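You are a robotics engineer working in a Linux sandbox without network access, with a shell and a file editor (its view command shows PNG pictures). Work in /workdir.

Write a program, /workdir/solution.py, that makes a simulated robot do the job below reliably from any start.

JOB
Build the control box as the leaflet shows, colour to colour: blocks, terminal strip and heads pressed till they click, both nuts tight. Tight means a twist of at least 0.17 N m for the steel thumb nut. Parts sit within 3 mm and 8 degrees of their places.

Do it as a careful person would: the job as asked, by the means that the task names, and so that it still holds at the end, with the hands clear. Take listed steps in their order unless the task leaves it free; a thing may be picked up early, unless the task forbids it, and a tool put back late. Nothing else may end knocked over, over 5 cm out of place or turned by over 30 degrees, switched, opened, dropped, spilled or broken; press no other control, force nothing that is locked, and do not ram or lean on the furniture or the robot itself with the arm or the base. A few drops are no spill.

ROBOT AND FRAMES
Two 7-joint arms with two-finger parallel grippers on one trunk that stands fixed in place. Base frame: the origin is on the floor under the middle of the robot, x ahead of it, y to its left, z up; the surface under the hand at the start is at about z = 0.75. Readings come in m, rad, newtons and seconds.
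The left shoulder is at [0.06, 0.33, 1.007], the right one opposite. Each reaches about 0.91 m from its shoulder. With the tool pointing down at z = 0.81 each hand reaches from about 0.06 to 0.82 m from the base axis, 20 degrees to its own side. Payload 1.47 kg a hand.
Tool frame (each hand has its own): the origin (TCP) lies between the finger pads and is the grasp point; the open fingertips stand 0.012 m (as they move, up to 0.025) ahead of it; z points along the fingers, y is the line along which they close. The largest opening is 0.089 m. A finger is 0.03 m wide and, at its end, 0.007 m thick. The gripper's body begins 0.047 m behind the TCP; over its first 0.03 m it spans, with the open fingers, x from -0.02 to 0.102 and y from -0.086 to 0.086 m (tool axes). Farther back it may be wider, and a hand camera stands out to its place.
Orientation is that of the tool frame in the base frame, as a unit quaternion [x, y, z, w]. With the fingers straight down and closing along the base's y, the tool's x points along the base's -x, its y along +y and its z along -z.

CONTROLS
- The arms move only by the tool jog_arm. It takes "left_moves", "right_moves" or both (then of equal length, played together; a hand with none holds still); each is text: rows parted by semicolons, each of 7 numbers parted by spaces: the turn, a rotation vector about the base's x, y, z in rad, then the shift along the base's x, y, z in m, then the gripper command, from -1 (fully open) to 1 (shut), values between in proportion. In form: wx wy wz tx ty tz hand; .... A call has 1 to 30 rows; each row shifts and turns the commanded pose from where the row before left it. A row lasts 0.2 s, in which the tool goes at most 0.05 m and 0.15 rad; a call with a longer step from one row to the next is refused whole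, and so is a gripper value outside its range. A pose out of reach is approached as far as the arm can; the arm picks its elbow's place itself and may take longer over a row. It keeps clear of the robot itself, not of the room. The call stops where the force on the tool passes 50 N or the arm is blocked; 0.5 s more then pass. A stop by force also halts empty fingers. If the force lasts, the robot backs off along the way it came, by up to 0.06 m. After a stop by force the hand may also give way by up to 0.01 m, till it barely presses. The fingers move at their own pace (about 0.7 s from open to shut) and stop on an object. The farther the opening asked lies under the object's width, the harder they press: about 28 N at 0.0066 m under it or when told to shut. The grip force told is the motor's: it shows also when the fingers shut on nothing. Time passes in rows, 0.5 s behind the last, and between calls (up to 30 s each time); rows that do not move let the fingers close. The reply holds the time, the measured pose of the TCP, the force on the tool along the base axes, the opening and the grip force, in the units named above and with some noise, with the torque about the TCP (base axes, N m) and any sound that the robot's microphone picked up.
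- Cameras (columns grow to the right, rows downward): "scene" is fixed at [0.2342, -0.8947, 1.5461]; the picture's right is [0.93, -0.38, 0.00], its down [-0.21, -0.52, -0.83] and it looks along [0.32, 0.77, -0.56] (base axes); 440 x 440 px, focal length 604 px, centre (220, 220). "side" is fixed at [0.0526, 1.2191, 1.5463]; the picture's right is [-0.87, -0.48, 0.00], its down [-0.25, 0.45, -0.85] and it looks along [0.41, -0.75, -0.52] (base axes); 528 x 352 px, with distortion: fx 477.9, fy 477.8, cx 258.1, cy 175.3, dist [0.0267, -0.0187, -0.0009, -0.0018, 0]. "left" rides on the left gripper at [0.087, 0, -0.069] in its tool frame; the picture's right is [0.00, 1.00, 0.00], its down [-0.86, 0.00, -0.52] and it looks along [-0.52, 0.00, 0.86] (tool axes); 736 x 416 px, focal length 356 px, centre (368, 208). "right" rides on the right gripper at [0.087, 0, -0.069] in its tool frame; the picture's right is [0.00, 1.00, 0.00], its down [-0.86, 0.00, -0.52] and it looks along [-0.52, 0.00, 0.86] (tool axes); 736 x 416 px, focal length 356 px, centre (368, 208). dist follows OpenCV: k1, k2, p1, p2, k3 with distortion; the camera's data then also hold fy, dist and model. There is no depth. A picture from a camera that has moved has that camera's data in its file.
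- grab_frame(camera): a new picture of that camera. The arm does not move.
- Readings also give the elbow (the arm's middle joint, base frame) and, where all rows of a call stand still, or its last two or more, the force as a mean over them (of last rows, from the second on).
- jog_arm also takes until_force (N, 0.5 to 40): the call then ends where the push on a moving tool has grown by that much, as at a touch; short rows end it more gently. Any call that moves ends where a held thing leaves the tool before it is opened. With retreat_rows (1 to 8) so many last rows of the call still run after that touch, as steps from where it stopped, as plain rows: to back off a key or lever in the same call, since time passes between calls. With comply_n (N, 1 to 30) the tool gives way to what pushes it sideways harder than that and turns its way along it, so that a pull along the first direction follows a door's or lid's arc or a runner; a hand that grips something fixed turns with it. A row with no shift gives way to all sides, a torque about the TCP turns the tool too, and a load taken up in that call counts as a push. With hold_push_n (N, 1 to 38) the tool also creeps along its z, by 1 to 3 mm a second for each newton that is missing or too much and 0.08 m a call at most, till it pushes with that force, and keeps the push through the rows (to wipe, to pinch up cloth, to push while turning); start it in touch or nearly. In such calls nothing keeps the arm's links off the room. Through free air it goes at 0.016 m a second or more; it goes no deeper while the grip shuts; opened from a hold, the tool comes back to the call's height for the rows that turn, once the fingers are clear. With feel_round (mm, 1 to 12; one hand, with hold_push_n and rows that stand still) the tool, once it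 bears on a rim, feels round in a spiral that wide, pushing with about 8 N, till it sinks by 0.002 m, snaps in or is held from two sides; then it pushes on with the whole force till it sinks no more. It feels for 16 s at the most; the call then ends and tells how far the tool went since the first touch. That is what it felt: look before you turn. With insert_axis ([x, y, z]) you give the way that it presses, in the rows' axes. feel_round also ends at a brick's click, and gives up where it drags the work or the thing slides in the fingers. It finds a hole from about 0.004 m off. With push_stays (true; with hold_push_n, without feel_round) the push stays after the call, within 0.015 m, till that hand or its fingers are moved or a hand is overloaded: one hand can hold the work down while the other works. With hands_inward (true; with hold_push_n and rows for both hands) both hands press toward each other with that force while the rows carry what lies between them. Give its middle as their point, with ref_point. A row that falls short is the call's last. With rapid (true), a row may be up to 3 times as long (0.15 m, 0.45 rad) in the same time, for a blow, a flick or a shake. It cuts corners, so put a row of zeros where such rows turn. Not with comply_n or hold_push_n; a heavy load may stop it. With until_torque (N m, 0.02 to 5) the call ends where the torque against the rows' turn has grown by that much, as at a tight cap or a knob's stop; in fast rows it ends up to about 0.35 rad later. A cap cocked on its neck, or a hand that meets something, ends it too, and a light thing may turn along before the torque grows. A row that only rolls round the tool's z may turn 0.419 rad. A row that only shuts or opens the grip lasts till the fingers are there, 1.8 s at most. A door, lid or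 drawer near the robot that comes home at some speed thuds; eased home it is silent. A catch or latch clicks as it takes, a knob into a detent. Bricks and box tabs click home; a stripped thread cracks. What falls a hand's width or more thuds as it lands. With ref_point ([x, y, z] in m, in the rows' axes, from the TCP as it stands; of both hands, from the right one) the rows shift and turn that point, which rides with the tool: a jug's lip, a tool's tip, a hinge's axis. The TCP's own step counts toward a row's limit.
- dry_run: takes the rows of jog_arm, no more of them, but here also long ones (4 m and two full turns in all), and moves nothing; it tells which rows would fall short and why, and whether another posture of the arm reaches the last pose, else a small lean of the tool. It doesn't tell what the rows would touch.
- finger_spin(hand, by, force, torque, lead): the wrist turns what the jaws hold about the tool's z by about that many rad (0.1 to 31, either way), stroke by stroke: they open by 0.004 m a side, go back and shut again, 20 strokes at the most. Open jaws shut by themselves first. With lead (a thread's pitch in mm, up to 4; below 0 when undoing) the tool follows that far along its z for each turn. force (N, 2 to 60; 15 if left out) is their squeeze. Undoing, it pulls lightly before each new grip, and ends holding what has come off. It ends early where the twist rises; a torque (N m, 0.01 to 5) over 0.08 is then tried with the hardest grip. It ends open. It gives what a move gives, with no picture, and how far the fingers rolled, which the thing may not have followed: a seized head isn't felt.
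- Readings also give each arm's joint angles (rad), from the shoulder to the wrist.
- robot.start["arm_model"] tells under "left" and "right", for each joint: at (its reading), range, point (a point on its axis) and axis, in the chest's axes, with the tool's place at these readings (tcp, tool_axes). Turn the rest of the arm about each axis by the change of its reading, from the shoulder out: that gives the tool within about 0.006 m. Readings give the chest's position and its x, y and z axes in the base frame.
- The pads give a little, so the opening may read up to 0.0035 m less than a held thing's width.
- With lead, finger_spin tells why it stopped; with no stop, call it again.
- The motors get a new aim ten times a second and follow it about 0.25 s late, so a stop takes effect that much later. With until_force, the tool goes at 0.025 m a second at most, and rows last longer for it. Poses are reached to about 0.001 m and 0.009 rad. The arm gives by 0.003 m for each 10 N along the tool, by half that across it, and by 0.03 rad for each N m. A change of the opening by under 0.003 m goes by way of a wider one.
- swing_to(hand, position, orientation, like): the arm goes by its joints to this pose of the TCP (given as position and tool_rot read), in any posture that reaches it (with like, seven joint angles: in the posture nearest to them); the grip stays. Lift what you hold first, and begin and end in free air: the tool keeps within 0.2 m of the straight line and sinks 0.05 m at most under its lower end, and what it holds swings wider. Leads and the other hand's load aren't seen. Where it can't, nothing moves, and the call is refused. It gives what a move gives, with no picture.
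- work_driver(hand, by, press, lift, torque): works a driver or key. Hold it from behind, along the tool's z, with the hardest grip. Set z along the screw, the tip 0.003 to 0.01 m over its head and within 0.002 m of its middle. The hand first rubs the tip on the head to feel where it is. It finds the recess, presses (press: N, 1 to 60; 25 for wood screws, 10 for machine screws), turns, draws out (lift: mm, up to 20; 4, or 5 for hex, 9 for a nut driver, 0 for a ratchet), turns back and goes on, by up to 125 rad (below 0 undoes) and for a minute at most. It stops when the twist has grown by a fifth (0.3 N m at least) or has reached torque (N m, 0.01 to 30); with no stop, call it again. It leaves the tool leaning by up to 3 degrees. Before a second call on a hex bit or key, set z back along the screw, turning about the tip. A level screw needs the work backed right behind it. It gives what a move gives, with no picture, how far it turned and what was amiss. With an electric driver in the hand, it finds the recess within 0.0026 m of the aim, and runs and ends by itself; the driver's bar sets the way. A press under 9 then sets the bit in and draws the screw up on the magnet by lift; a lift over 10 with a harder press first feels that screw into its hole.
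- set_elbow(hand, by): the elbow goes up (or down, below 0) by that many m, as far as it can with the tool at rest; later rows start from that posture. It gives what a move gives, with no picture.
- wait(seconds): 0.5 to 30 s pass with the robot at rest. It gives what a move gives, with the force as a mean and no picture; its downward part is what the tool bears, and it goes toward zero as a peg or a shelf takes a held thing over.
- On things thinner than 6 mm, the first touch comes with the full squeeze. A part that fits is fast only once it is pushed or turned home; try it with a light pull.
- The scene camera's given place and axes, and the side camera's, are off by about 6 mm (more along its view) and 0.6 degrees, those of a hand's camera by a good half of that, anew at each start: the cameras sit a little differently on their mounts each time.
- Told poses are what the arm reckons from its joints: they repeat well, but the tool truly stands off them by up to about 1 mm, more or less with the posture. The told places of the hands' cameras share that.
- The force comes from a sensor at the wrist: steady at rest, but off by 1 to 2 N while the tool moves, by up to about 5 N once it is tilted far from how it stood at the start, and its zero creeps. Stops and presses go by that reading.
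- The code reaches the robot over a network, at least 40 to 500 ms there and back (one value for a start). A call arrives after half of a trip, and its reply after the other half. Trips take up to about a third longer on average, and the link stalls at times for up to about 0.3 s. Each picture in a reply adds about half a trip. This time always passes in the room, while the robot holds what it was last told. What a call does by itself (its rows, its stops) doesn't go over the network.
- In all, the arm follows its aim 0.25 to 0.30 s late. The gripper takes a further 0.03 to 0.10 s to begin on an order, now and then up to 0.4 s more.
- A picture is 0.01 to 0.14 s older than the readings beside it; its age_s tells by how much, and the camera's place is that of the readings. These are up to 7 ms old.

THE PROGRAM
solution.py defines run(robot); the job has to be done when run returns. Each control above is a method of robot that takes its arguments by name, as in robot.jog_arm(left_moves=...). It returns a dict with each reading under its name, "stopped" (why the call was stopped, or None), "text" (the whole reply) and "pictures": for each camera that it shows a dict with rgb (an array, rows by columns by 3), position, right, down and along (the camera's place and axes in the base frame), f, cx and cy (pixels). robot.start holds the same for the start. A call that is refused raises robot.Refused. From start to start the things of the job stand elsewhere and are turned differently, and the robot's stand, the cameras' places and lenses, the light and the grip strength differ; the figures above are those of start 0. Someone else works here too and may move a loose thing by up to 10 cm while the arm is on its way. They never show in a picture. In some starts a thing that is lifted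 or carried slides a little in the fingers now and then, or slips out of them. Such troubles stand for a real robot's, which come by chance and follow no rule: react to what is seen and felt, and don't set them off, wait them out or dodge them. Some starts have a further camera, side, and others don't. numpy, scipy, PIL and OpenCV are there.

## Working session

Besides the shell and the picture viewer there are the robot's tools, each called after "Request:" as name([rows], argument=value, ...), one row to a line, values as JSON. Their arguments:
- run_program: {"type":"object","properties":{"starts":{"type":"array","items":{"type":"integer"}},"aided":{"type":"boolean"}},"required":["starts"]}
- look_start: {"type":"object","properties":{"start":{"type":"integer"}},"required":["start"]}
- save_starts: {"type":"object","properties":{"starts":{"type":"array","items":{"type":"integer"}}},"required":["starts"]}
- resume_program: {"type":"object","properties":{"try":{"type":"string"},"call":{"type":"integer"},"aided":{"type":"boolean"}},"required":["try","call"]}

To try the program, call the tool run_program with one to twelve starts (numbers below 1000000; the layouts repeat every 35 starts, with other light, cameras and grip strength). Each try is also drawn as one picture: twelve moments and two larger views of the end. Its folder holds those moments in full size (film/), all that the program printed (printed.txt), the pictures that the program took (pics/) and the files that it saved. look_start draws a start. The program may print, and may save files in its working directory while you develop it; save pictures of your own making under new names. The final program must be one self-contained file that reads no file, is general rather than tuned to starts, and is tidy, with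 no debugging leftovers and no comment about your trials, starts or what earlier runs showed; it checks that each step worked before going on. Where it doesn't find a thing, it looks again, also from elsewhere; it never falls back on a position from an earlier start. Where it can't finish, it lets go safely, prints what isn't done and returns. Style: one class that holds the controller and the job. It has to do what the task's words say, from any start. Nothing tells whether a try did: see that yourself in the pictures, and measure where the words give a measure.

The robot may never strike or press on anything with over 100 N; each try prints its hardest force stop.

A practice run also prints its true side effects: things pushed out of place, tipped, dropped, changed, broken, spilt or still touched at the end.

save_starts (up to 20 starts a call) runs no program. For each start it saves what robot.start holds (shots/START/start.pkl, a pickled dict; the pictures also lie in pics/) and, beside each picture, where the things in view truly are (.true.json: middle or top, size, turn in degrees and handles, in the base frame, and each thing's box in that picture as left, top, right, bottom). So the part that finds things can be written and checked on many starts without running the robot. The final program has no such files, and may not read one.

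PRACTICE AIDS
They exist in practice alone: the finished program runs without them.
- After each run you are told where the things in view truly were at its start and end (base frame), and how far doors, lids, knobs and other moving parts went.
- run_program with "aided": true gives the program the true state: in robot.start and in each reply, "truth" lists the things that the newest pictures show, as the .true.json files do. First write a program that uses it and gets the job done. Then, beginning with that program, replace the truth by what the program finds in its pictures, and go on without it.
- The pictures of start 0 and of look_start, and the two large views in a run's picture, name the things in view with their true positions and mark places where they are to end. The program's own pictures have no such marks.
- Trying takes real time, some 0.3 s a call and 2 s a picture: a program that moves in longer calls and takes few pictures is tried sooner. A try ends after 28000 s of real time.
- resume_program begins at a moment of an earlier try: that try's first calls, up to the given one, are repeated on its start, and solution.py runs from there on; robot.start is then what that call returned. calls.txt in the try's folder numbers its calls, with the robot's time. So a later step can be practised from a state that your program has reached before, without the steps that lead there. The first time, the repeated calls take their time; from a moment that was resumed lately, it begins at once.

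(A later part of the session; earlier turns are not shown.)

```bash
cd /workdir && cat src/e_room.py; cat dev/wrap.py
```

```text
# ---------------------------------------------------------------- the bench

CELL = 0.005
CELLS = np.dstack(np.meshgrid(np.arange(0.1, 1.25, CELL), np.arange(-0.9, 0.9, CELL), MAT_TOP, indexing="ij"))
ZONES = (CELLS[..., 0] // 0.14 * 100 + CELLS[..., 1] // 0.14 + 50).astype(int)
LEAFLET_HALF, LEAFLET_DEPTH, LEAFLET_HEIGHT, LEAFLET_SLOPE = 0.21, 0.195, 0.267, 1.9
CLUTTER_HEIGHT = 0.135


def distance_from(kind, pose):
    """For each cell of the bench, how far it is from a part."""
    points, radius = spine(kind, pose)
    return np.linalg.norm(CELLS[:, :, None, :2] - points, axis=3).min(2) - radius


def mat_cells(views, things):
    """The cells where there is nothing but the mat and parts of the kit."""
    mat = np.any([distance_from(thing.kind, thing.pose) < 0.012 for thing in things], axis=0)
    for view in views:
        pixels = pixels_of(view, carry(inverse(view.pose), CELLS)).astype(np.float32)
        seen = cv2.morphologyEx((view.classes == MAT).astype(np.uint8), cv2.MORPH_OPEN, np.ones((7, 7)))
        mat |= cv2.remap(seen, pixels, None, cv2.INTER_NEAREST) > 0
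    regions = ndimage.label(ndimage.binary_closing(ndimage.binary_opening(mat, np.ones((3, 3))), np.ones((6, 6))))[0]
    return regions == np.argmax(np.bincount(regions.ravel())[1:]) + 1


def find_leaflet(mat):
    """The middle of the leaflet's foot: the mat ends along it, and goes on beside it."""
    span = np.arange(-50, 51) * CELL
    x, y = np.meshgrid(span, span, indexing="ij")
    found = []
    for yaw in np.radians(np.arange(-30, 30.1, 1.5)):
        back, side = x * np.cos(yaw) + y * np.sin(yaw), abs(y * np.cos(yaw) - x * np.sin(yaw))
        inside = (back >= 0) & (back < 0.1) & (side < LEAFLET_HALF)
        around = (abs(back) < 0.03) & (side < LEAFLET_HALF + 0.03) & ~inside
        score = cv2.filter2D(mat.astype(np.float32), -1, around * np.where(back >= 0, 3.0, 1.0) - 3.0 * inside)
        found.append((score.max(), shift(*CELLS.reshape(-1, 3)[score.argmax()]) @ turn(z=yaw)))
    return max(found, key=lambda item: item[0])[1]


def furniture_cloud(mat):
    """Points on the leaflet's stand, and on whatever else stands where the mat ends at the back."""
    back, side, _ = np.moveaxis(carry(inverse(find_leaflet(mat)), CELLS), 2, 0)
    height = CLUTTER_HEIGHT * (~mat & (np.cumsum(mat, axis=0) > 20))
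    height[(back > -0.04) & (abs(side) < LEAFLET_HALF + 0.04)] = 0
    stand = (back > -CELL) & (back < LEAFLET_DEPTH) & (abs(side) < LEAFLET_HALF + CELL)
    height[stand] = np.minimum((back[stand] + CELL) * LEAFLET_SLOPE, LEAFLET_HEIGHT)
    lowest, sparse = ndimage.minimum_filter(height, 3), (np.indices(height.shape) % 3 == 0)
    layers = [CELLS[(height >= z) & (lowest < z - 0.012) & sparse.any(0)] + UP * z for z in np.arange(0.015, 0.27, 0.015)]
    return np.concatenate(layers + [(CELLS + UP * height[..., None])[(height > 0) & sparse.all(0)]])


# ---------------------------------------------------------------- the arms

SHOULDERS = {"left": np.array([0.06, 0.33, 1.007]), "right": np.array([0.06, -0.33, 1.007])}
SIDES = {"left": 1, "right": -1}
ARM, TOOL_LENGTH, WRIST_OFFSET = 0.649, 0.247, 0.076
LEANS = (0, 0.25, -0.25, 0.45, -0.52, 0.62, 0.78, 0.92, 1.05)


def tool_at(position, yaw, lean=0.0):
    """A tool pose with the camera toward yaw; leaning brings the camera over the tool."""
    return shift(*position) @ turn(z=yaw) @ turn(y=-lean) @ turn(x=np.pi)


def lean_of(tool):
    return np.pi - tilt(tool)


def bearing(hand, point):
    return np.arctan2(point[1] - SHOULDERS[hand][1], point[0] - SHOULDERS[hand][0])


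def camera_yaw(hand, tool):
    """The camera's side of the tool, counted so that the wrist never winds past its stop."""
    outward = bearing(hand, carry(tool, -UP * TOOL_LENGTH))
    return outward + wrap(heading(tool) + np.pi - outward)


def wrist_of(hand, tool):
    flange = carry(tool, -UP * TOOL_LENGTH)
    inward = SHOULDERS[hand] - flange
    return flange + WRIST_OFFSET * unit(inward - tool[:3, 2] * (inward @ tool[:3, 2]))


def reach_left(hand, tool):
    return ARM - np.linalg.norm(wrist_of(hand, tool) - SHOULDERS[hand])


def within_reach(hand, offset=(0, 0)):
    """The cells of the bench at which, or at that offset from which, a hand works at ease."""
    distance = np.linalg.norm(CELLS[..., :2] + offset - SHOULDERS[hand][:2], axis=2)
    return (distance > 0.26) & (distance < 0.665)


def drawn_in(hand, tool, by):
    """The tool pose, nearer to the shoulder by that much, but no nearer than is comfortable."""
    outward = (tool[:3, 3] - SHOULDERS[hand]) * [1, 1, 0]
    return shift(*-unit(outward) * np.clip(by, 0, max(np.linalg.norm(outward) - 0.42, 0))) @ tool


def cost_of(plan):
    return plan.cost


def effort(hand, tool):
    """How awkward a tool pose is for the arm; endless where it is out of reach."""
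    flange = carry(tool, -UP * TOOL_LENGTH)
    spare = reach_left(hand, tool)
    wound = abs(camera_yaw(hand, tool) - bearing(hand, flange))
    if spare < 0.001 or wound > 2.7 or np.linalg.norm((flange - SHOULDERS[hand])[:2]) < 0.19:
        return np.inf
    return 0.05 * wound ** 2 + 1.5 * lean_of(tool) + 0.8 * max(0, 1 - spare / 0.025)


def between(hand, a, b):
    """Tool poses that lead from a to b, one for each row."""
    yaws = camera_yaw(hand, a), camera_yaw(hand, b)
    start = turn(z=-yaws[0]) @ a
    lean = step_between(start, turn(z=-yaws[1]) @ b)[:3]
    way = b[:3, 3] - a[:3, 3]
    rows = int(max(np.hypot(yaws[1] - yaws[0], np.linalg.norm(lean)) / 0.125, np.linalg.norm(way) / 0.035)) + 1
    poses = []
    for part in np.arange(1, rows + 1) / rows:
        poses.append(turn(z=yaws[0] + part * (yaws[1] - yaws[0])) @ turn(*lean * part) @ start)
        poses[-1][:3, 3] = a[:3, 3] + way * part
    return poses


def clearances(hand, tool, gap, points):
    """How far each point is from the hand and the wrist; below zero it is inside."""
    boxes = hand_boxes(gap)
    local = carry(inverse(tool), points)
    local[:, 1] = abs(local[:, 1])
    outside = np.maximum(boxes[:, None, 0] - local, local - boxes[:, None, 1])
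    distance = np.linalg.norm(outside.clip(0), axis=2) + outside.max(2).clip(None, 0)
    return np.minimum(distance.min(0), np.linalg.norm(points - wrist_of(hand, tool), axis=1) - 0.065)


def underside(tool, gap):
    """The height of the lowest point of each of the hand's boxes."""
    boxes, rise = hand_boxes(gap), tool[2, :3] * [1, -np.sign(tool[2, 1]), 1]
    return tool[2, 3] + (boxes * rise).min(1).sum(1)


def squared(kind, grip):
    """A part's pose in the tool's frame once the pads have pressed it square and to the middle."""
    across, middle = np.array([0.0, 1.0, 0.0]), UP * kind.high[2] / 2
    pose = shift(*carry(grip, middle) * (1 - across))
    if kind.ways == ROUND and abs(grip[1, 2]) < 0.75:
        axis = unit(grip[:3, 2] * (1 - across))
        pose[:3, :3] = np.c_[np.cross(across, axis), across, axis]
    else:
        face = grip[:3, abs(grip[1, :3]).argmax()]
        pivot = unit(np.cross(face, across) * face[1])
        pose[:3, :3] = (turn(*pivot * np.arccos(min(abs(face[1]), 1))) @ grip)[:3, :3]
    return pose @ shift(*-middle)


def grasps_of(thing, awkward=False):
    """Ways to take a part from above or at a lean; awkward ones are askew, shallow or at the pads' edge."""
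    kind, pose = thing.kind, thing.pose
    upright = tilt(pose) < 0.4
    if kind.ways == ROUND and abs(pose[2, 2]) > (0.9 if awkward else 0.98):
        yaws = [(yaw, 0) for yaw in np.arange(ROUND) * 2 * np.pi / ROUND]
    else:
        if kind.ways == ROUND:
            axes = [np.cross(UP, pose[:3, 2]), pose[:3, 2]][:1 + awkward]
        else:
            axes = pose[:3, 2 - kind.ways if upright and not awkward else 0:3].T
        yaws = [(np.arctan2(axis[1], axis[0]) + side * np.pi / 2 + skew, 4 * abs(skew) + 4 * abs(axis[2]))
                for axis in axes if abs(axis[2]) < 0.72 for side in (-1, 1) for skew in (0, 0.3, -0.3)[:1 + 2 * awkward]]
    corners = carry(pose, kind.hull)
    if upright:
        low, high = carry(pose, [(kind.grip_x, 0, kind.grip), (kind.grip_x, 0, kind.grip_top)])
        middle, low, high = (low + high) / 2, low[2], high[2]
    else:
        middle = carry(pose, UP * min((kind.grip + kind.grip_top) / 2, 0.65 * kind.high[2]))
        low, high = max(corners[:, 2].min() + 2.5 * MM, middle[2] - 10 * MM), corners[:, 2].max()
    holds = [(low, 0, 0)]
    if awkward:
        shallow = max(low, high - 8 * MM if kind.ways != ROUND or abs(pose[2, 2]) > 0.9 else middle[2] - 3 * MM)
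        holds = [(depth, aside * MM, 0.1 * abs(aside) + (depth > low)) for depth in {low, shallow} for aside in (0, 10, -10)]
    pad = MM * np.mgrid[-15:16:2, 0:1, -30:1:2].reshape(3, -1).T
    for (yaw, askew), lean, (depth, aside, off) in product(yaws, LEANS, holds):
        tool = tool_at((0, 0, 0), yaw, lean)
        width = np.ptp(kind.hull @ squared(kind, inverse(tool) @ pose)[1, :3])
        face = carry(tool, pad + UP * tip_of(min(width, OPEN)))
        bottom = face[:, 2].min()
        touching = face[face[:, 2] - bottom <= high - depth].mean(0) + aside * tool[:3, 0]
        tool = shift(*(middle - touching)[:2], depth - bottom) @ tool
        span = 2 * abs((corners - middle) @ tool[:3, 1]).max()
        if span < OPEN - 0.01:
            yield Record(tool=tool, grip=squared(kind, inverse(tool) @ pose), width=width, span=span, cost=askew + off)


# ================= development wrapper =================
import pickle as _pk, time as _time, traceback as _tb, os as _os
np.set_printoptions(precision=4, suppress=True, linewidth=200)
def L(*a): open('log.txt', 'a').write(' '.join(map(str, a)) + '\n')
_KINDS = {k.name: k for k in [BASE] + [k for k, _ in STEPS]}
def _P(p): return '(%.4f %.4f %.4f y%.1f t%.1f)' % (*p[:3, 3], np.degrees(heading(p)), np.degrees(tilt(p)))
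class _Robot:
    def __init__(s, r, n=0): s.r, s.start, s.Refused, s.n, s.b = r, r.start, r.Refused, n, None
    def __getattr__(s, name):
        def call(**k):
            s.n += 1; h = s.b.hand; r = _inject(s, k) if name == 'jog_arm' else getattr(s.r, name)(**k)
            _moves(s, r)
            if name == 'wait' and k['seconds'] > .6: L('      #%d twist' % s.n, r[h + '_torque'][2], r[h + '_finger_force'])
            if name == 'grab_frame':
                c = dict(r['pictures'][k['camera']]); c['rgb'] = cv2.imencode('.png', c['rgb'])[1]
                _pk.dump(dict(cam=c, hand=h, read={a: v for a, v in s.b.reading.items() if a not in ('pictures', 'text', 'truth')}, truth=r.get('truth'), state=_state(s.b)), open('v%04d_look.pkl' % s.n, 'wb'))
                L('    #%d look' % s.n, _held_truth(s.b, r))
            elif name != 'wait':
                st = (r['stopped'] or '').replace("the force on the tool changed by as much as was asked; the commanded pose now lies on the row's line, as far along as the tool got", 'TOUCH')
                ex = {a: v for a, v in r.items() if not (a.startswith(('left', 'right', 'chest', 'stopped')) or a in ('text', 'truth', 'pictures', 't'))}
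                L('      #%d' % s.n, name[:5], h[0], k.get('until_force', ''), 't', r['t'], r[h + '_position'], 'F', r[h + '_ft_force'], 'gap', r[h + '_finger_gap'], 'q', ' '.join('%.1f' % q for q in r[h + '_joint angles']), st, ex or '')
            return r
        return call
_TN = {'base':'control box base','cover':'control box cover','red block':'contact block','green block':'contact block','blue block':'contact block','thumb nut':'steel thumb nut','collar':'button collar','mushroom head':'stop mushroom','start head':'start button head'}
_TRUTH = []
def _err(kind, pose, frame=np.eye(4)):
    mid = carry(pose, (0, 0, kind.high[2] / 2))
    c = [t for t in _TRUTH if t['name'] == _TN.get(kind.name, kind.name)]
    if not c: return ''
    t = min(c, key=lambda t: np.linalg.norm(t['centre'] - mid))
    return 'ERR %s tilt %s' % (((mid - t['centre']) @ frame[:3, :3] * 1000).round(1), t['tilt'])
def _held_truth(b, r):
    _TRUTH[:] = r.get('truth') or []
    return 'held ' + _err(b.held.kind, b.tool @ b.grip, level(b.tool, 0)) if b.held else ''
_SEEN = {}
def _moves(s, r):
    for name in {t['name'] for t in r.get('truth') or []}:
        now = [t for t in r['truth'] if t['name'] == name]; old = _SEEN.setdefault(name, [])
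        for t in now:
            c = np.array(t['centre'])
            if all(np.linalg.norm(c - o) > .004 for o in old):
                if s.n > 56 and not DROP and not (s.b.held and _TN.get(s.b.held.kind.name, s.b.held.kind.name) == name and r[s.b.hand + '_finger_gap'] > .009): L('  * #%d moved' % s.n, name.split()[-1], t['centre'], 'y%d t%d' % (t['yaw'], t['tilt']))
                old.append(c)
def _idx(l, x): return next((i for i, t in enumerate(l) if t is x), None)
def _state(b):
    d = {k: v for k, v in vars(b).items() if k not in ('robot', 'reading', 'things', 'anchor', 'held', 'last_view')}
    d.update(things=[{**vars(t), 'kind': t.kind.name, 'step': _idx([s for _, s in STEPS], t.seat)} for t in b.things], anchor=_idx(b.things, b.anchor), held=_idx(b.things, b.held))
    return d
def _restore(b, d):
    vars(b).update(d); b.things = [Record(**{**t, 'kind': _KINDS[t['kind']], 'seat': t['seat'] if t['step'] is None else STEPS[t['step']][1]}) for t in d['things']]
    b.anchor = None if d['anchor'] is None else b.things[d['anchor']]; b.held = None if d['held'] is None else b.things[d['held']]
def _trace(name, before=None, after=None):
    f = getattr(BoxBuilder, name)
    def g(s, *a, **k):
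        if before: L(before(s, *a))
        try: r = f(s, *a, **k)
        except Exception as e:
            if not getattr(e, 'told', 0): L('!! SETBACK #%d in' % s.robot.n, name, repr(e)); e.told = 1
            raise
        if after: L(after(s, r, *a))
        return r
    setattr(BoxBuilder, name, g)
_fit_pose = fit_pose
def fit_pose(view, kind, guess, *a, **k):
    import sys
    r = _fit_pose(view, kind, guess, *a, **k); who = sys._getframe(1).f_code.co_name
    if who in ('insert', 'confirm') or who == 'fit' and a[1] is GRIPPED or who == 'locate' and (apart(guess, view.tool) < .03 + kind.high[0] or r.seen > 40 and r.support < .5):
        L('    ~', who, kind.name, 'sup %.2f n %d' % (r.support, r.seen), _P(r.pose), 'd', (step_between(guess, r.pose) * 1000).round(1), _err(kind, r.pose, level(view.tool, 0)))
    return r
_trace('take_stock', after=lambda s, r: 'STOCK ' + '; '.join('%s %.2f %s' % (t.kind.name, t.score, t.pose[:2, 3].round(3)) for t in s.things))
_trace('fit_part', lambda s, k, seat: '== %s x%.0f  #%d t %.0f cpu %.0f' % (k.name, seat[0, 3] * 1000, s.robot.n, s.reading['t'], _time.process_time()))
_trace('pick', lambda s, p: '  pick %s %s %s cost %.2f lean %.2f open %.0f w %.0f -> %s' % (p.thing.kind.name, p.hand, _P(p.thing.pose), p.cost, lean_of(p.thing.pose @ p.hold), p.opening * 1000, p.width * 1000, ''))
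_trace('put_down', lambda s, *a: '  put_down')
_trace('search', lambda s, t: '  search ' + t.kind.name + _P(t.pose), lambda s, r, t: '  found ' + _P(t.pose))
for _n in ('insert', 'place_base', 'persist', 'park'): _trace(_n)
_mg = BoxBuilder.measure_grip
def _measure_grip(s, view):
    g = view.tool @ s.grip; ok = _mg(s, view); p = view.tool @ s.grip
    d = step_between(g, p)
    if abs(d[3:]).max() > .001: L('  * grip', s.held.kind.name[-5:], (d[3:] @ level(view.tool, 0)[:3, :3] * 1000).round(1), 't%.0f' % np.degrees(tilt(p)), _err(s.held.kind, p, level(view.tool, 0)))
    return ok
BoxBuilder.measure_grip = _measure_grip
DROP = 0.0
_INJ = Record(left=None, rng=None, count={})
def _inject(s, k):
    key = s.b.hand + '_moves'; rows = k[key].split(';')
    if _INJ.left is None or not s.b.held or 'until_force' in k: return s.r.jog_arm(**k)
    if _INJ.left >= len(rows): _INJ.left -= len(rows); return s.r.jog_arm(**k)
    at, _INJ.left = _INJ.left, None
    rows = (rows + ['0 0 0 0 0 0 1'] * 3)[:min(at + 3, 30)]
    rows = [r if i < at else r.rsplit(' ', 1)[0] + ' %.3f' % max(-1, 1 - 2 * (s.b.gap + .012) / OPEN) for i, r in enumerate(rows)]
    s.r.jog_arm(**{key: ';'.join(rows)}); s.n += 2
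    s.r.jog_arm(**{key: ';'.join(['0 0 0 0 0 0.02 ' + rows[-1].split()[-1]] * 2)})
    L('  * INJECT', s.b.held.kind.name)
    return s.r.jog_arm(**{key: '0 0 0 0 0 0 1;0 0 0 0 0 0 1'})
_ins = BoxBuilder.insert
def _insert(s, seat):
    _INJ.rng = _INJ.rng or np.random.default_rng(int(s.robot.start['pictures']['left']['rgb'].sum()) + int(DROP * 1000))
    _INJ.count[id(seat)] = _INJ.count.get(id(seat), 0) + 1
    if _INJ.count[id(seat)] == 1 and _INJ.rng.random() < DROP * (.4 if s.held.kind is COVER else 1):
        goal = s.release_pose(s.seat_goals(s.held.kind, seat)) @ inverse(s.grip)
        _INJ.left = int(_INJ.rng.integers(1, len(between(s.hand, s.tool, goal)) + 9))
    try: return _ins(s, seat)
    finally: _INJ.left = None
BoxBuilder.insert = _insert
_per = BoxBuilder.persist
def _persist(s, step, *a):
    try: return _per(s, step, *a)
    except (RuntimeError, LookupError):
        if not DROP or not a or a[0] is COVER: raise
        L('!! SETBACK #0 GAVE UP on', a[0].name)
        t = max((t for t in s.things if t.kind is a[0] and t.seat is None), key=lambda t: t.lost + (not s.lies_flat(t)) + tilt(t.pose))
        if s.held: s.let_go()
        t.seat, t.lost = a[1], False; s.things = [t for t in s.things if not t.lost]
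BoxBuilder.persist = _persist
_fa = fit_anyhow
def fit_anyhow(scenes, kind, line):
    r = _fa(scenes, kind, line)
    L('  * exam', kind.name[-6:], '%.2f' % r.support, *(['t%.0f' % np.degrees(tilt(r.pose)), _err(kind, r.pose)] if r.support else []))
    _pk.dump((kind.name, line), open('x%04d.pkl' % _B[0].robot.n, 'wb'))
    return r
_B = []
RESUME = None
def run(robot):
    r = _Robot(robot); b = r.b = BoxBuilder(r); _B.append(b)
    if RESUME:
        d = _pk.loads(RESUME[1]); r.n = RESUME[0]; _restore(b, d); b.take_stock = b.look; b.place_base = lambda: True
        _s = _state
        globals()['_state'] = lambda b: {k: v for k, v in _s(b).items() if not callable(v)}
    try: b.build()
    except Exception: L(_tb.format_exc()); raise
    L('END t', b.reading['t'], 'cpu', _time.process_time())
```

```bash
cd /workdir && sed -n 1,400p src/f_job.py
```

```text
# ---------------------------------------------------------------- the job

SURVEYS = [[(x, 0.45) for x in (0.36, 0.49, 0.62, 0.75)] + [(x, 0.15) for x in (0.75, 0.62, 0.49, 0.36)],
           [(x, y) for y in (0.55, 0.3, 0.05) for x in (0.32, 0.45, 0.58, 0.71)]]
SURVEY_GAPS = (0.045, 0.015, 0.089, 0.005, 0.075, 0.01, 0.06, 0.025)
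NUDGES = MM * np.array([(0, 0), (0, 0), (1.3, 0), (-1.3, 0), (0, 1.3), (0, -1.3), (2.5, 0), (-2.5, 0)])
SEEN_WELL = 0.55
RELEASE = 7 * MM
DEAD_END = 40
TWISTS = (0.23, 0.21, 0.19)     # each is over the 0.17 N m asked for; a weak grip slips at the first


class BoxBuilder:
    """Works with one hand at a time. A step that goes wrong raises RuntimeError and is tried again."""

    def __init__(self, robot):
        self.robot = robot
        self.reading = robot.start
        self.hand = HANDS[0]
        self.openings = dict.fromkeys(HANDS, OPEN)
        self.mounts = dict.fromkeys(HANDS, CAMERA)
        self.things = []
        self.mat = self.furniture = self.last_view = None
        self.anchor = None              # the part by which the box is seen: the base, later the cover
        self.held = self.grip = None    # the part in the fingers, and its pose in the tool's frame
        self.clicked = False
        self.forethought = 0

    # ------------------------------------------------------------ state

    @property
    def tool(self):
        pose = shift(*self.reading[f"{self.hand}_position"])
        pose[:3, :3] = Rotation.from_quat(self.reading[f"{self.hand}_tool_rot"]).as_matrix()
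        return pose

    @property
    def gap(self):
        return self.reading[f"{self.hand}_finger_gap"]

    @property
    def box(self):
        return self.anchor.pose @ inverse(self.anchor.seat)

    def standing(self, but=None):
        return [thing for thing in self.things if thing is not but and thing is not self.held and not thing.lost]

    def open_steps(self):
        return [(kind, seat) for kind, seat in STEPS if not any(thing.seat is seat for thing in self.things)]

    def lies_flat(self, thing):
        """Whether a part rests squarely on the bench, or on its seat."""
        floor = TABLE + (0 if thing.seat is None else thing.seat[2, 3])
        return abs(thing.pose[2, :3]).max() > 0.996 and abs(carry(thing.pose, thing.kind.hull)[:, 2].min() - floor) < 0.004

    def bodies(self, view, but):
        """What may hide a part in a view."""
        bodies = [(thing.kind.mesh, thing.pose) for thing in self.standing(but) if apart(thing.pose, view.tool) < 0.35]
        return bodies + ([(self.held.kind.mesh, view.tool @ self.grip)] if self.held and self.held is not but else [])

    def set_pose(self, thing, pose):
        thing.pose, thing.lost = pose, False
        if thing is self.anchor:
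            box = self.box
            for other in self.things:
                if other.seat is not None:
                    other.pose = box @ other.seat

    # ------------------------------------------------------------ moving

    def jog(self, poses, **options):
        """Plays one row for each tool pose, and tells why it stopped early, if it did."""
        command = np.clip(1 - 2 * self.openings[self.hand] / OPEN, -1, 1)
        rows = [" ".join(f"{value:.5f}" for value in (*step_between(a, b), command))
                for a, b in zip([self.tool] + poses, poses)]
        gap = self.gap
        for first in range(0, len(rows), 30):
            self.reading = self.robot.jog_arm(**{f"{self.hand}_moves": ";".join(rows[first:first + 30])}, **options)
            self.clicked |= "snap" in self.reading.get("heard", "")
            if self.held and self.gap < min(gap - 0.003, 0.009):
                self.held.lost = True
                name, self.held = self.held.kind.name, None
                raise RuntimeError(f"the {name} slipped out of the fingers")
            if self.reading["stopped"]:
                break
        return self.reading["stopped"]

    def follow(self, poses):
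        stopped = self.jog(poses + poses[-1:])
        if stopped:
            raise RuntimeError(stopped)

    def move(self, goal):
        self.follow(between(self.hand, self.tool, goal))

    def lower(self, goal, force, step=2 * MM):
        """Goes straight to the goal, or till it meets that force; tells whether it did meet it."""
        way = step_between(self.tool, goal)
        rows = int(min(np.linalg.norm(way[3:]) / step, 28)) + 1
        return bool(self.jog([stepped(self.tool, way * (row + 1) / rows) for row in range(rows)], until_force=force))

    def close_in(self, goal):
        """Comes to just over the goal in steps, each of which makes up for the joints' play in the last."""
        for height in (0.008, 0.005, 0.003):
            self.move(raised(goal, height))
            if height < 0.008 and apart(self.tool @ self.grip, goal @ self.grip) < 0.3 * MM:
                break

    def wiggle(self):
        """Circles a little under a light push, so that a part slips off a chamfer."""
        circle = [shift(1.2 * MM * np.cos(angle), 1.2 * MM * np.sin(angle), -0.35 * MM * angle) @ self.tool
                  for angle in np.arange(1, 13) * np.pi / 4]
        self.jog(circle + [raised(self.tool, -3.5 * MM)], until_force=12)

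    def set_fingers(self, opening):
        self.openings[self.hand] = opening
        self.jog([self.tool] * 2)

    def let_go(self):
        self.set_pose(self.held, self.tool @ self.grip)
        self.held = None
        self.set_fingers(min(self.gap + RELEASE, OPEN))

    def overhead(self, tool):
        """The tool pose, raised till the hand and its load pass over all that is near or may be moved near."""
        gap = max(self.gap, self.openings[self.hand])
        lowest, span = underside(tool, gap).min(), 0.17
        if self.held:
            lowest = min(lowest, carry(tool @ self.grip, self.held.kind.hull)[:, 2].min())
            span = max(span, self.held.kind.high[0] + 0.11)
        points = np.concatenate([carry(thing.pose, thing.kind.cloud) for thing in self.things if thing is not self.held])
        near = np.linalg.norm(points[:, :2] - tool[:2, 3], axis=1) < span
        tool = raised(tool, max(0, points[near, 2].max(initial=TABLE + 0.04) + 0.015 - lowest))
        return drawn_in(self.hand, tool, 2 * MM - reach_left(self.hand, tool))

    def room_for(self, tool):
        """How far the hand and its load stay from the furniture at a tool pose."""
        points = self.furniture[np.linalg.norm(self.furniture - tool[:3, 3], axis=1) < 0.35]
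        room = clearances(self.hand, tool, max(self.gap, self.openings[self.hand]), points).min(initial=1)
        if self.held:
            outside = abs(carry(inverse(tool @ self.grip), points)) - self.held.kind.high
            room = min(room, outside.max(1).min(initial=1))
        return room

    def travel(self, goal):
        """Goes up, across and round the furniture to a pose over the goal."""
        ends = self.overhead(self.tool), self.overhead(goal)
        enough = min(0.03, *map(self.room_for, ends)) - 3 * MM
        routes = []
        for by in (0, 0.06, 0.12, 0.2, 0.3):
            corners = [self.tool, drawn_in(self.hand, self.tool, by), drawn_in(self.hand, goal, by), goal]
            route = [ends[0]] + [self.overhead(pose) for a, b in zip(corners, corners[1:]) for pose in between(self.hand, a, b)]
            unreachable = sum(reach_left(self.hand, pose) < 0 for pose in route)
            routes.append((min(enough, *map(self.room_for, route)) - 0.01 * unreachable, route))
            if routes[-1][0] >= enough:
                break
        route = max(routes, key=lambda item: item[0])[1]
        self.follow([pose for a, b in zip([self.tool] + route, route) for pose in between(self.hand, a, b)])

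    def swing(self, outward, distance=0.45):
        """Takes the plain elbow-up posture, high over the bench."""
        position = SHOULDERS[self.hand] + [distance * np.cos(outward), distance * np.sin(outward), 0.07]
        goal = tool_at(position, outward)
        if self.furniture is None:
            self.move(raised(self.tool, max(0, position[2] - self.tool[2, 3])))
        else:
            self.travel(goal)
        self.reading = self.robot.swing_to(
            hand=self.hand, position=position.tolist(), orientation=Rotation.from_matrix(goal[:3, :3]).as_quat().tolist(),
            like=[float(-SIDES[self.hand] * outward), 0, 0, 1.8, 0, 1.4, 0])

    def park(self):
        self.swing(0.9 * SIDES[self.hand])

    def use(self, hand):
        if hand != self.hand:
            self.park()
            self.hand = hand
        elif abs(self.reading[f"{hand}_joint angles"][2]) > 1.1:
            self.swing(bearing(hand, self.tool[:3, 3]), 0.52)

    # ------------------------------------------------------------ looking

    def look(self):
        self.reading = self.robot.wait(seconds=0.5)
        picture = self.robot.grab_frame(camera=self.hand)["pictures"][self.hand]
        self.last_view = make_view(picture, self.tool[:3, 3], self.gap, self.mounts[self.hand])
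        return self.last_view

    def survey(self, places):
        """Pictures straight down on the whole bench; they also tell how the cameras sit."""
        views = []
        for self.hand in HANDS:
            own = []
            for index, (x, y) in enumerate(places):
                self.openings[self.hand] = SURVEY_GAPS[index % len(SURVEY_GAPS)]
                self.move(tool_at((x, y * SIDES[self.hand], TABLE + 0.33), 0, 0.54))
                own.append(self.look())
            self.mounts[self.hand] = fit_mount(own)
            for view in own:
                view.pose = view.tool @ self.mounts[self.hand]
            self.park()
            views += own
        return views

    def take_stock(self):
        for self.hand in HANDS:
            self.park()
        views = []
        for places in SURVEYS:
            views += self.survey(places)
            self.things = find_kit(views)
            if len(self.things) == len(STEPS) + 1:
                break
        self.anchor = next((thing for thing in self.things if thing.kind is BASE), None)
        if not self.anchor:
            raise RuntimeError("the base is nowhere to be seen")
        self.anchor.seat = np.eye(4)
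        self.mat = mat_cells(views, self.things)
        self.furniture = furniture_cloud(self.mat)

    def strays(self, view, thing, within):
        """Sightings of a part's kind, standing as it did, on the mat where no other part is known to be."""
        others = [other for other in self.standing(thing) if other.seat is None or thing is not self.anchor]
        on_mat, height = CELLS[self.mat][:, :2], 0 if thing.seat is None else thing.seat[2, 3]
        return [fit for fit in sightings(view, thing.kind, [(o.kind.mesh, o.pose) for o in others], TABLE + height)
                if apart(fit.pose, thing.pose) < within and not any(overlapping(fit, other) for other in others)
                and abs(on_mat - fit.pose[:2, 3]).max(1).min() < CELL]

    def locate(self, view, thing):
        """Measures a part where it was, else looks for it nearby; tells whether it was seen."""
        height = TABLE + (0 if thing.seat is None else thing.seat[2, 3])
        plain = tilt(thing.pose) < 0.08 and abs(thing.pose[2, 3] - height) < 0.004
        where = level(thing.pose, height) if plain else thing.pose, self.bodies(view, thing)
        fit = fit_pose(view, thing.kind, *where)
        if 0.3 < fit.support < 0.7 and apart(fit.pose, thing.pose) < 0.004:
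            fit.support = max(fit.support, 0.9 * fit_pose(lenient(view), thing.kind, *where).support)
        if fit.support < 0.7 and plain:
            moved = [other for other in self.strays(view, thing, 0.16) if other.seen > 30]
            fit = max([fit] + [other for other in moved if other.support > 0.62], key=lambda fit: fit.support)
        seen = fit.support > SEEN_WELL and fit.seen > 20
        if seen:
            self.set_pose(thing, fit.pose)
        return seen

    def check_surroundings(self, view, target):
        """Measures a part and its neighbours; tells whether that part is still where it was."""
        before = target and target.pose
        if target and not self.locate(view, target):
            self.search(target)
            return False
        for thing in self.standing(target):
            if (thing.seat is None or thing is self.anchor) and apart(thing.pose, view.tool) < 0.25:
                self.locate(view, thing)
        return not target or apart(target.pose, before) < 0.007 and abs(target.pose - before).max() < 0.1

    def view_point(self, point, distance, earlier=()):
        """Takes a picture of a point with either hand: in plain sight, and from another side than the earlier ones."""
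        def cost(option):
            hand, tool = option
            camera = (tool @ CAMERA)[:3, 3]
            if effort(hand, tool) == np.inf or clearances(hand, tool, OPEN, around).min() < 0.025:
                return np.inf
            along = (around - point) @ unit(camera - point)
            hidden = (np.linalg.norm(around - point - np.outer(along, unit(camera - point)), axis=1) < 0.01) & (along > 0)
            alike = max([unit(camera - point) @ unit(view.pose[:3, 3] - point) for view in earlier] + [0.7])
            return 0.3 * effort(hand, tool) + 0.5 * (hand != self.hand) + 1.0 * hidden.any() + 8 * alike

        around = np.concatenate([self.furniture] + [carry(thing.pose, thing.kind.cloud) for thing in self.standing()])
        tools = [tool_at((0, 0, 0), yaw, lean) for yaw in np.arange(12) * np.pi / 6 for lean in (-0.2, 0, 0.3, 0.54, 0.8, 1.1)]
        options = [(hand, shift(*point - carry(tool @ CAMERA, UP * (distance + extra))) @ tool)
                   for hand in HANDS for tool in tools for extra in (0, 0.07)]
        hand, tool = min(options, key=cost)
        if cost((hand, tool)) == np.inf:
            return []
        self.use(hand)
        self.move(self.overhead(self.tool))
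        self.openings[hand] = OPEN
        self.travel(tool)
        return [self.look()]

    def examine(self, thing, view, patch):
        """Looks closely at a patch from three sides; tells whether it is the part."""
        line = np.array([on_level(view, middle_of(patch), TABLE + height) for height in np.arange(0.005, 0.11, 0.01)])
        over_box = overlapping(self.anchor, Record(kind=NUT, pose=shift(*line[4]))) and not self.anchor.lost
        views = []
        for _ in range(3):
            views += self.view_point(line[4 if over_box else 1], 0.19 + 1.2 * thing.kind.high[0], views)
        others = [(other.kind.mesh, other.pose) for other in self.standing(thing)]
        fit = fit_anyhow([(view, others) for view in (views + [view])[:3]], thing.kind, line)
        if fit.support > SEEN_WELL:
            self.set_pose(thing, fit.pose)
        return fit.support > SEEN_WELL

    def leads(self, view, thing):
        """The patches in a view that lie over the mat and may be a lost part."""
        others, on_mat = [(other.kind.mesh, other.pose) for other in self.standing(thing)], CELLS[self.mat]
        return [patch for patch in odd_patches(view, thing.kind, others) if abs(on_mat - patch.spot)[:, :2].max(1).min() < CELL]

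    def search(self, thing):
        """Looks from several places, near ones first, for a part that was moved or has fallen."""
        thing.lost, dismissed = True, []
        here, there = self.tool[:2, 3], thing.pose[:2, 3]
        spots = list(np.linspace(here, there, int(apart(self.tool, thing.pose) / 0.12) + 1))
        spots += [spot + offset for spot in (here, there) for offset in ((-0.12, 0), (0, 0.14), (0.12, 0), (0, -0.14))]
        spots += [(x + 0.05, y * SIDES[hand]) for hand in HANDS for x, y in SURVEYS[1] if not self.held]
        for x, y in spots:
            goal = tool_at((np.clip(x - 0.03, 0.28, 0.75), y, TABLE + 0.22), 0, 0.45)
            if not self.held:
                self.use(min(HANDS, key=lambda hand: 0.2 * (hand != self.hand) - reach_left(hand, goal)))
            self.move(self.overhead(raised(self.tool, max(0, TABLE + 0.18 - self.tool[2, 3]))))
            self.openings[self.hand] = 0 if self.held else OPEN
            self.travel(goal if self.room_for(goal) > 0.02 else raised(goal, 0.11))
            view = self.look()
            if self.held:
                fit = max(self.strays(view, thing, 0.3), key=lambda fit: fit.support, default=None)
                if fit and fit.support > 0.65:
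                    return self.set_pose(thing, fit.pose)
                continue
            for lead in self.leads(view, thing)[:2]:
                if sum(np.linalg.norm(lead.spot - spot) < 0.03 for spot in dismissed) < 2:
                    if self.examine(thing, view, lead.outline):
                        return None
                    dismissed.append(lead.spot)
        raise LookupError(f"the {thing.kind.name} is nowhere to be seen")

    def measure_grip(self, view):
        """Measures how the held part sits: as it was gripped, or slid along the pads; tells whether it could."""
        def fit(sunk, swung, spread):
            guess = raised(pads @ turn(y=swung) @ inverse(pads) @ expected, -sunk * MM)
            return fit_pose(lenient(view), self.held.kind, guess, others, spread, (10, 5, 3, 2), level(pads, 0)[:3, :3])

        others, expected = self.bodies(view, self.held), view.tool @ self.grip
        pads = view.tool @ shift(z=tip_of(self.gap) - 7 * MM)
        best = fit(0, 0, GRIPPED)
        moved = apart(best.pose, expected) > 1.2 * MM
        if moved or best.support < 0.72:
            slid = max((fit(sunk, swung, SLID) for sunk in (0, 3, 7, -3) for swung in (0, 0.15, -0.15, 0.3, -0.3)),
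                       key=lambda fit: fit.support - 10 * abs(fit.pose[2, 3] - expected[2, 3]))
            if slid.support > best.support + (-0.02 if moved else 0.12):
                best = slid
        if best.support > 0.4:
            self.grip = inverse(view.tool) @ best.pose
        return best.support > 0.4

    def look_at_load(self):
        view = self.look()
        if not self.measure_grip(view):
            raise RuntimeError(f"the {self.held.kind.name} does not sit as it was gripped")
        return view

    def vantage(self, tool, seat):
        """A pose near the tool pose from which the held part leaves enough of the box in sight."""
        def cost(pose):
            if effort(self.hand, pose) == np.inf or self.room_for(pose) < 0.008:
                return np.inf
            view = Record(**{**vars(self.last_view), "tool": pose, "pose": pose @ self.mounts[self.hand]})
            bodies = [(self.anchor.kind.mesh, self.anchor.pose), (finger_mesh(self.gap), pose)] + self.bodies(view, self.anchor)
            far_end = carry(self.box @ seat, (self.held.kind.high[0], 0, 0))
            return doubt(view, bodies, far_end) + 0.002 * apart(pose, tool)

        offsets = (0, 0), (-0.04, 0), (-0.09, 0), (0, 0.04), (0, -0.04), (0, 0.08), (0, -0.08)
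        return min((self.overhead(shift(*(tool[:2, :2] @ offset)) @ tool) for offset in offsets), key=cost)

    # ------------------------------------------------------------ planning

    def hindrance(self, hand, tool, gap, thing, slack=0.0):
        """The cost of what crowds the hand at a pose, and a loose part that is in its way, if any."""
        if min(underside(tool, gap)[1:].min() - TABLE - 0.004, reach_left(hand, raised(tool, 0.06))) + slack < 0:
            return np.inf, None
        points = self.furniture[np.linalg.norm(self.furniture - tool[:3, 3], axis=1) < 0.35]
        room = clearances(hand, tool, gap, points).min(initial=1) + slack
        cost, blocker = np.inf if room < 0.006 else 2 * max(0, 1 - room / 0.03), None
        for other in self.standing(thing):
            if cost < np.inf and apart(other.pose, tool) < other.kind.high[0] + 0.13 + 0.2 * lean_of(tool):
                room = clearances(hand, tool, gap, carry(other.pose, other.kind.cloud)).min() + slack
                cost += (1.5 if other.seat is None or thing.seat is None else 0.6) * np.clip(1 - room / 0.01, 0, 1) ** 2
                if other.seat is not None and room < (-2 * MM if self.held else 0):
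                    cost = np.inf
                elif other.seat is None and room < 1.5 * MM:
                    cost, blocker = cost + 5 + 40 * other.kind.high[0], other
        return cost, blocker

    def is_clear(self, tool, gap, thing):
        cost, blocker = self.hindrance(self.hand, tool, gap, thing, 1.5 * MM)
        return cost < np.inf and not blocker

    def plan_release(self, hand, thing, grip, width, goals):
        """The best of the goals at which a hand can let go of a part that it holds in this way."""
        options = []
        for goal in goals:
            tool = goal.pose @ inverse(grip)
            if lean_of(tool) <= goal.most_lean and abs(tool[2, 1]) < 0.2:
                fall = np.clip(TABLE + 0.0045 - underside(tool, width + RELEASE)[1:].min(), 0, 0.012)
                options.append((goal.cost + 1.5 * effort(hand, tool) + 400 * fall, raised(tool, fall), goal))
        best = Record(cost=np.inf)
        for least, tool, goal in sorted(options, key=lambda option: option[0]):
            if least >= best.cost:
```

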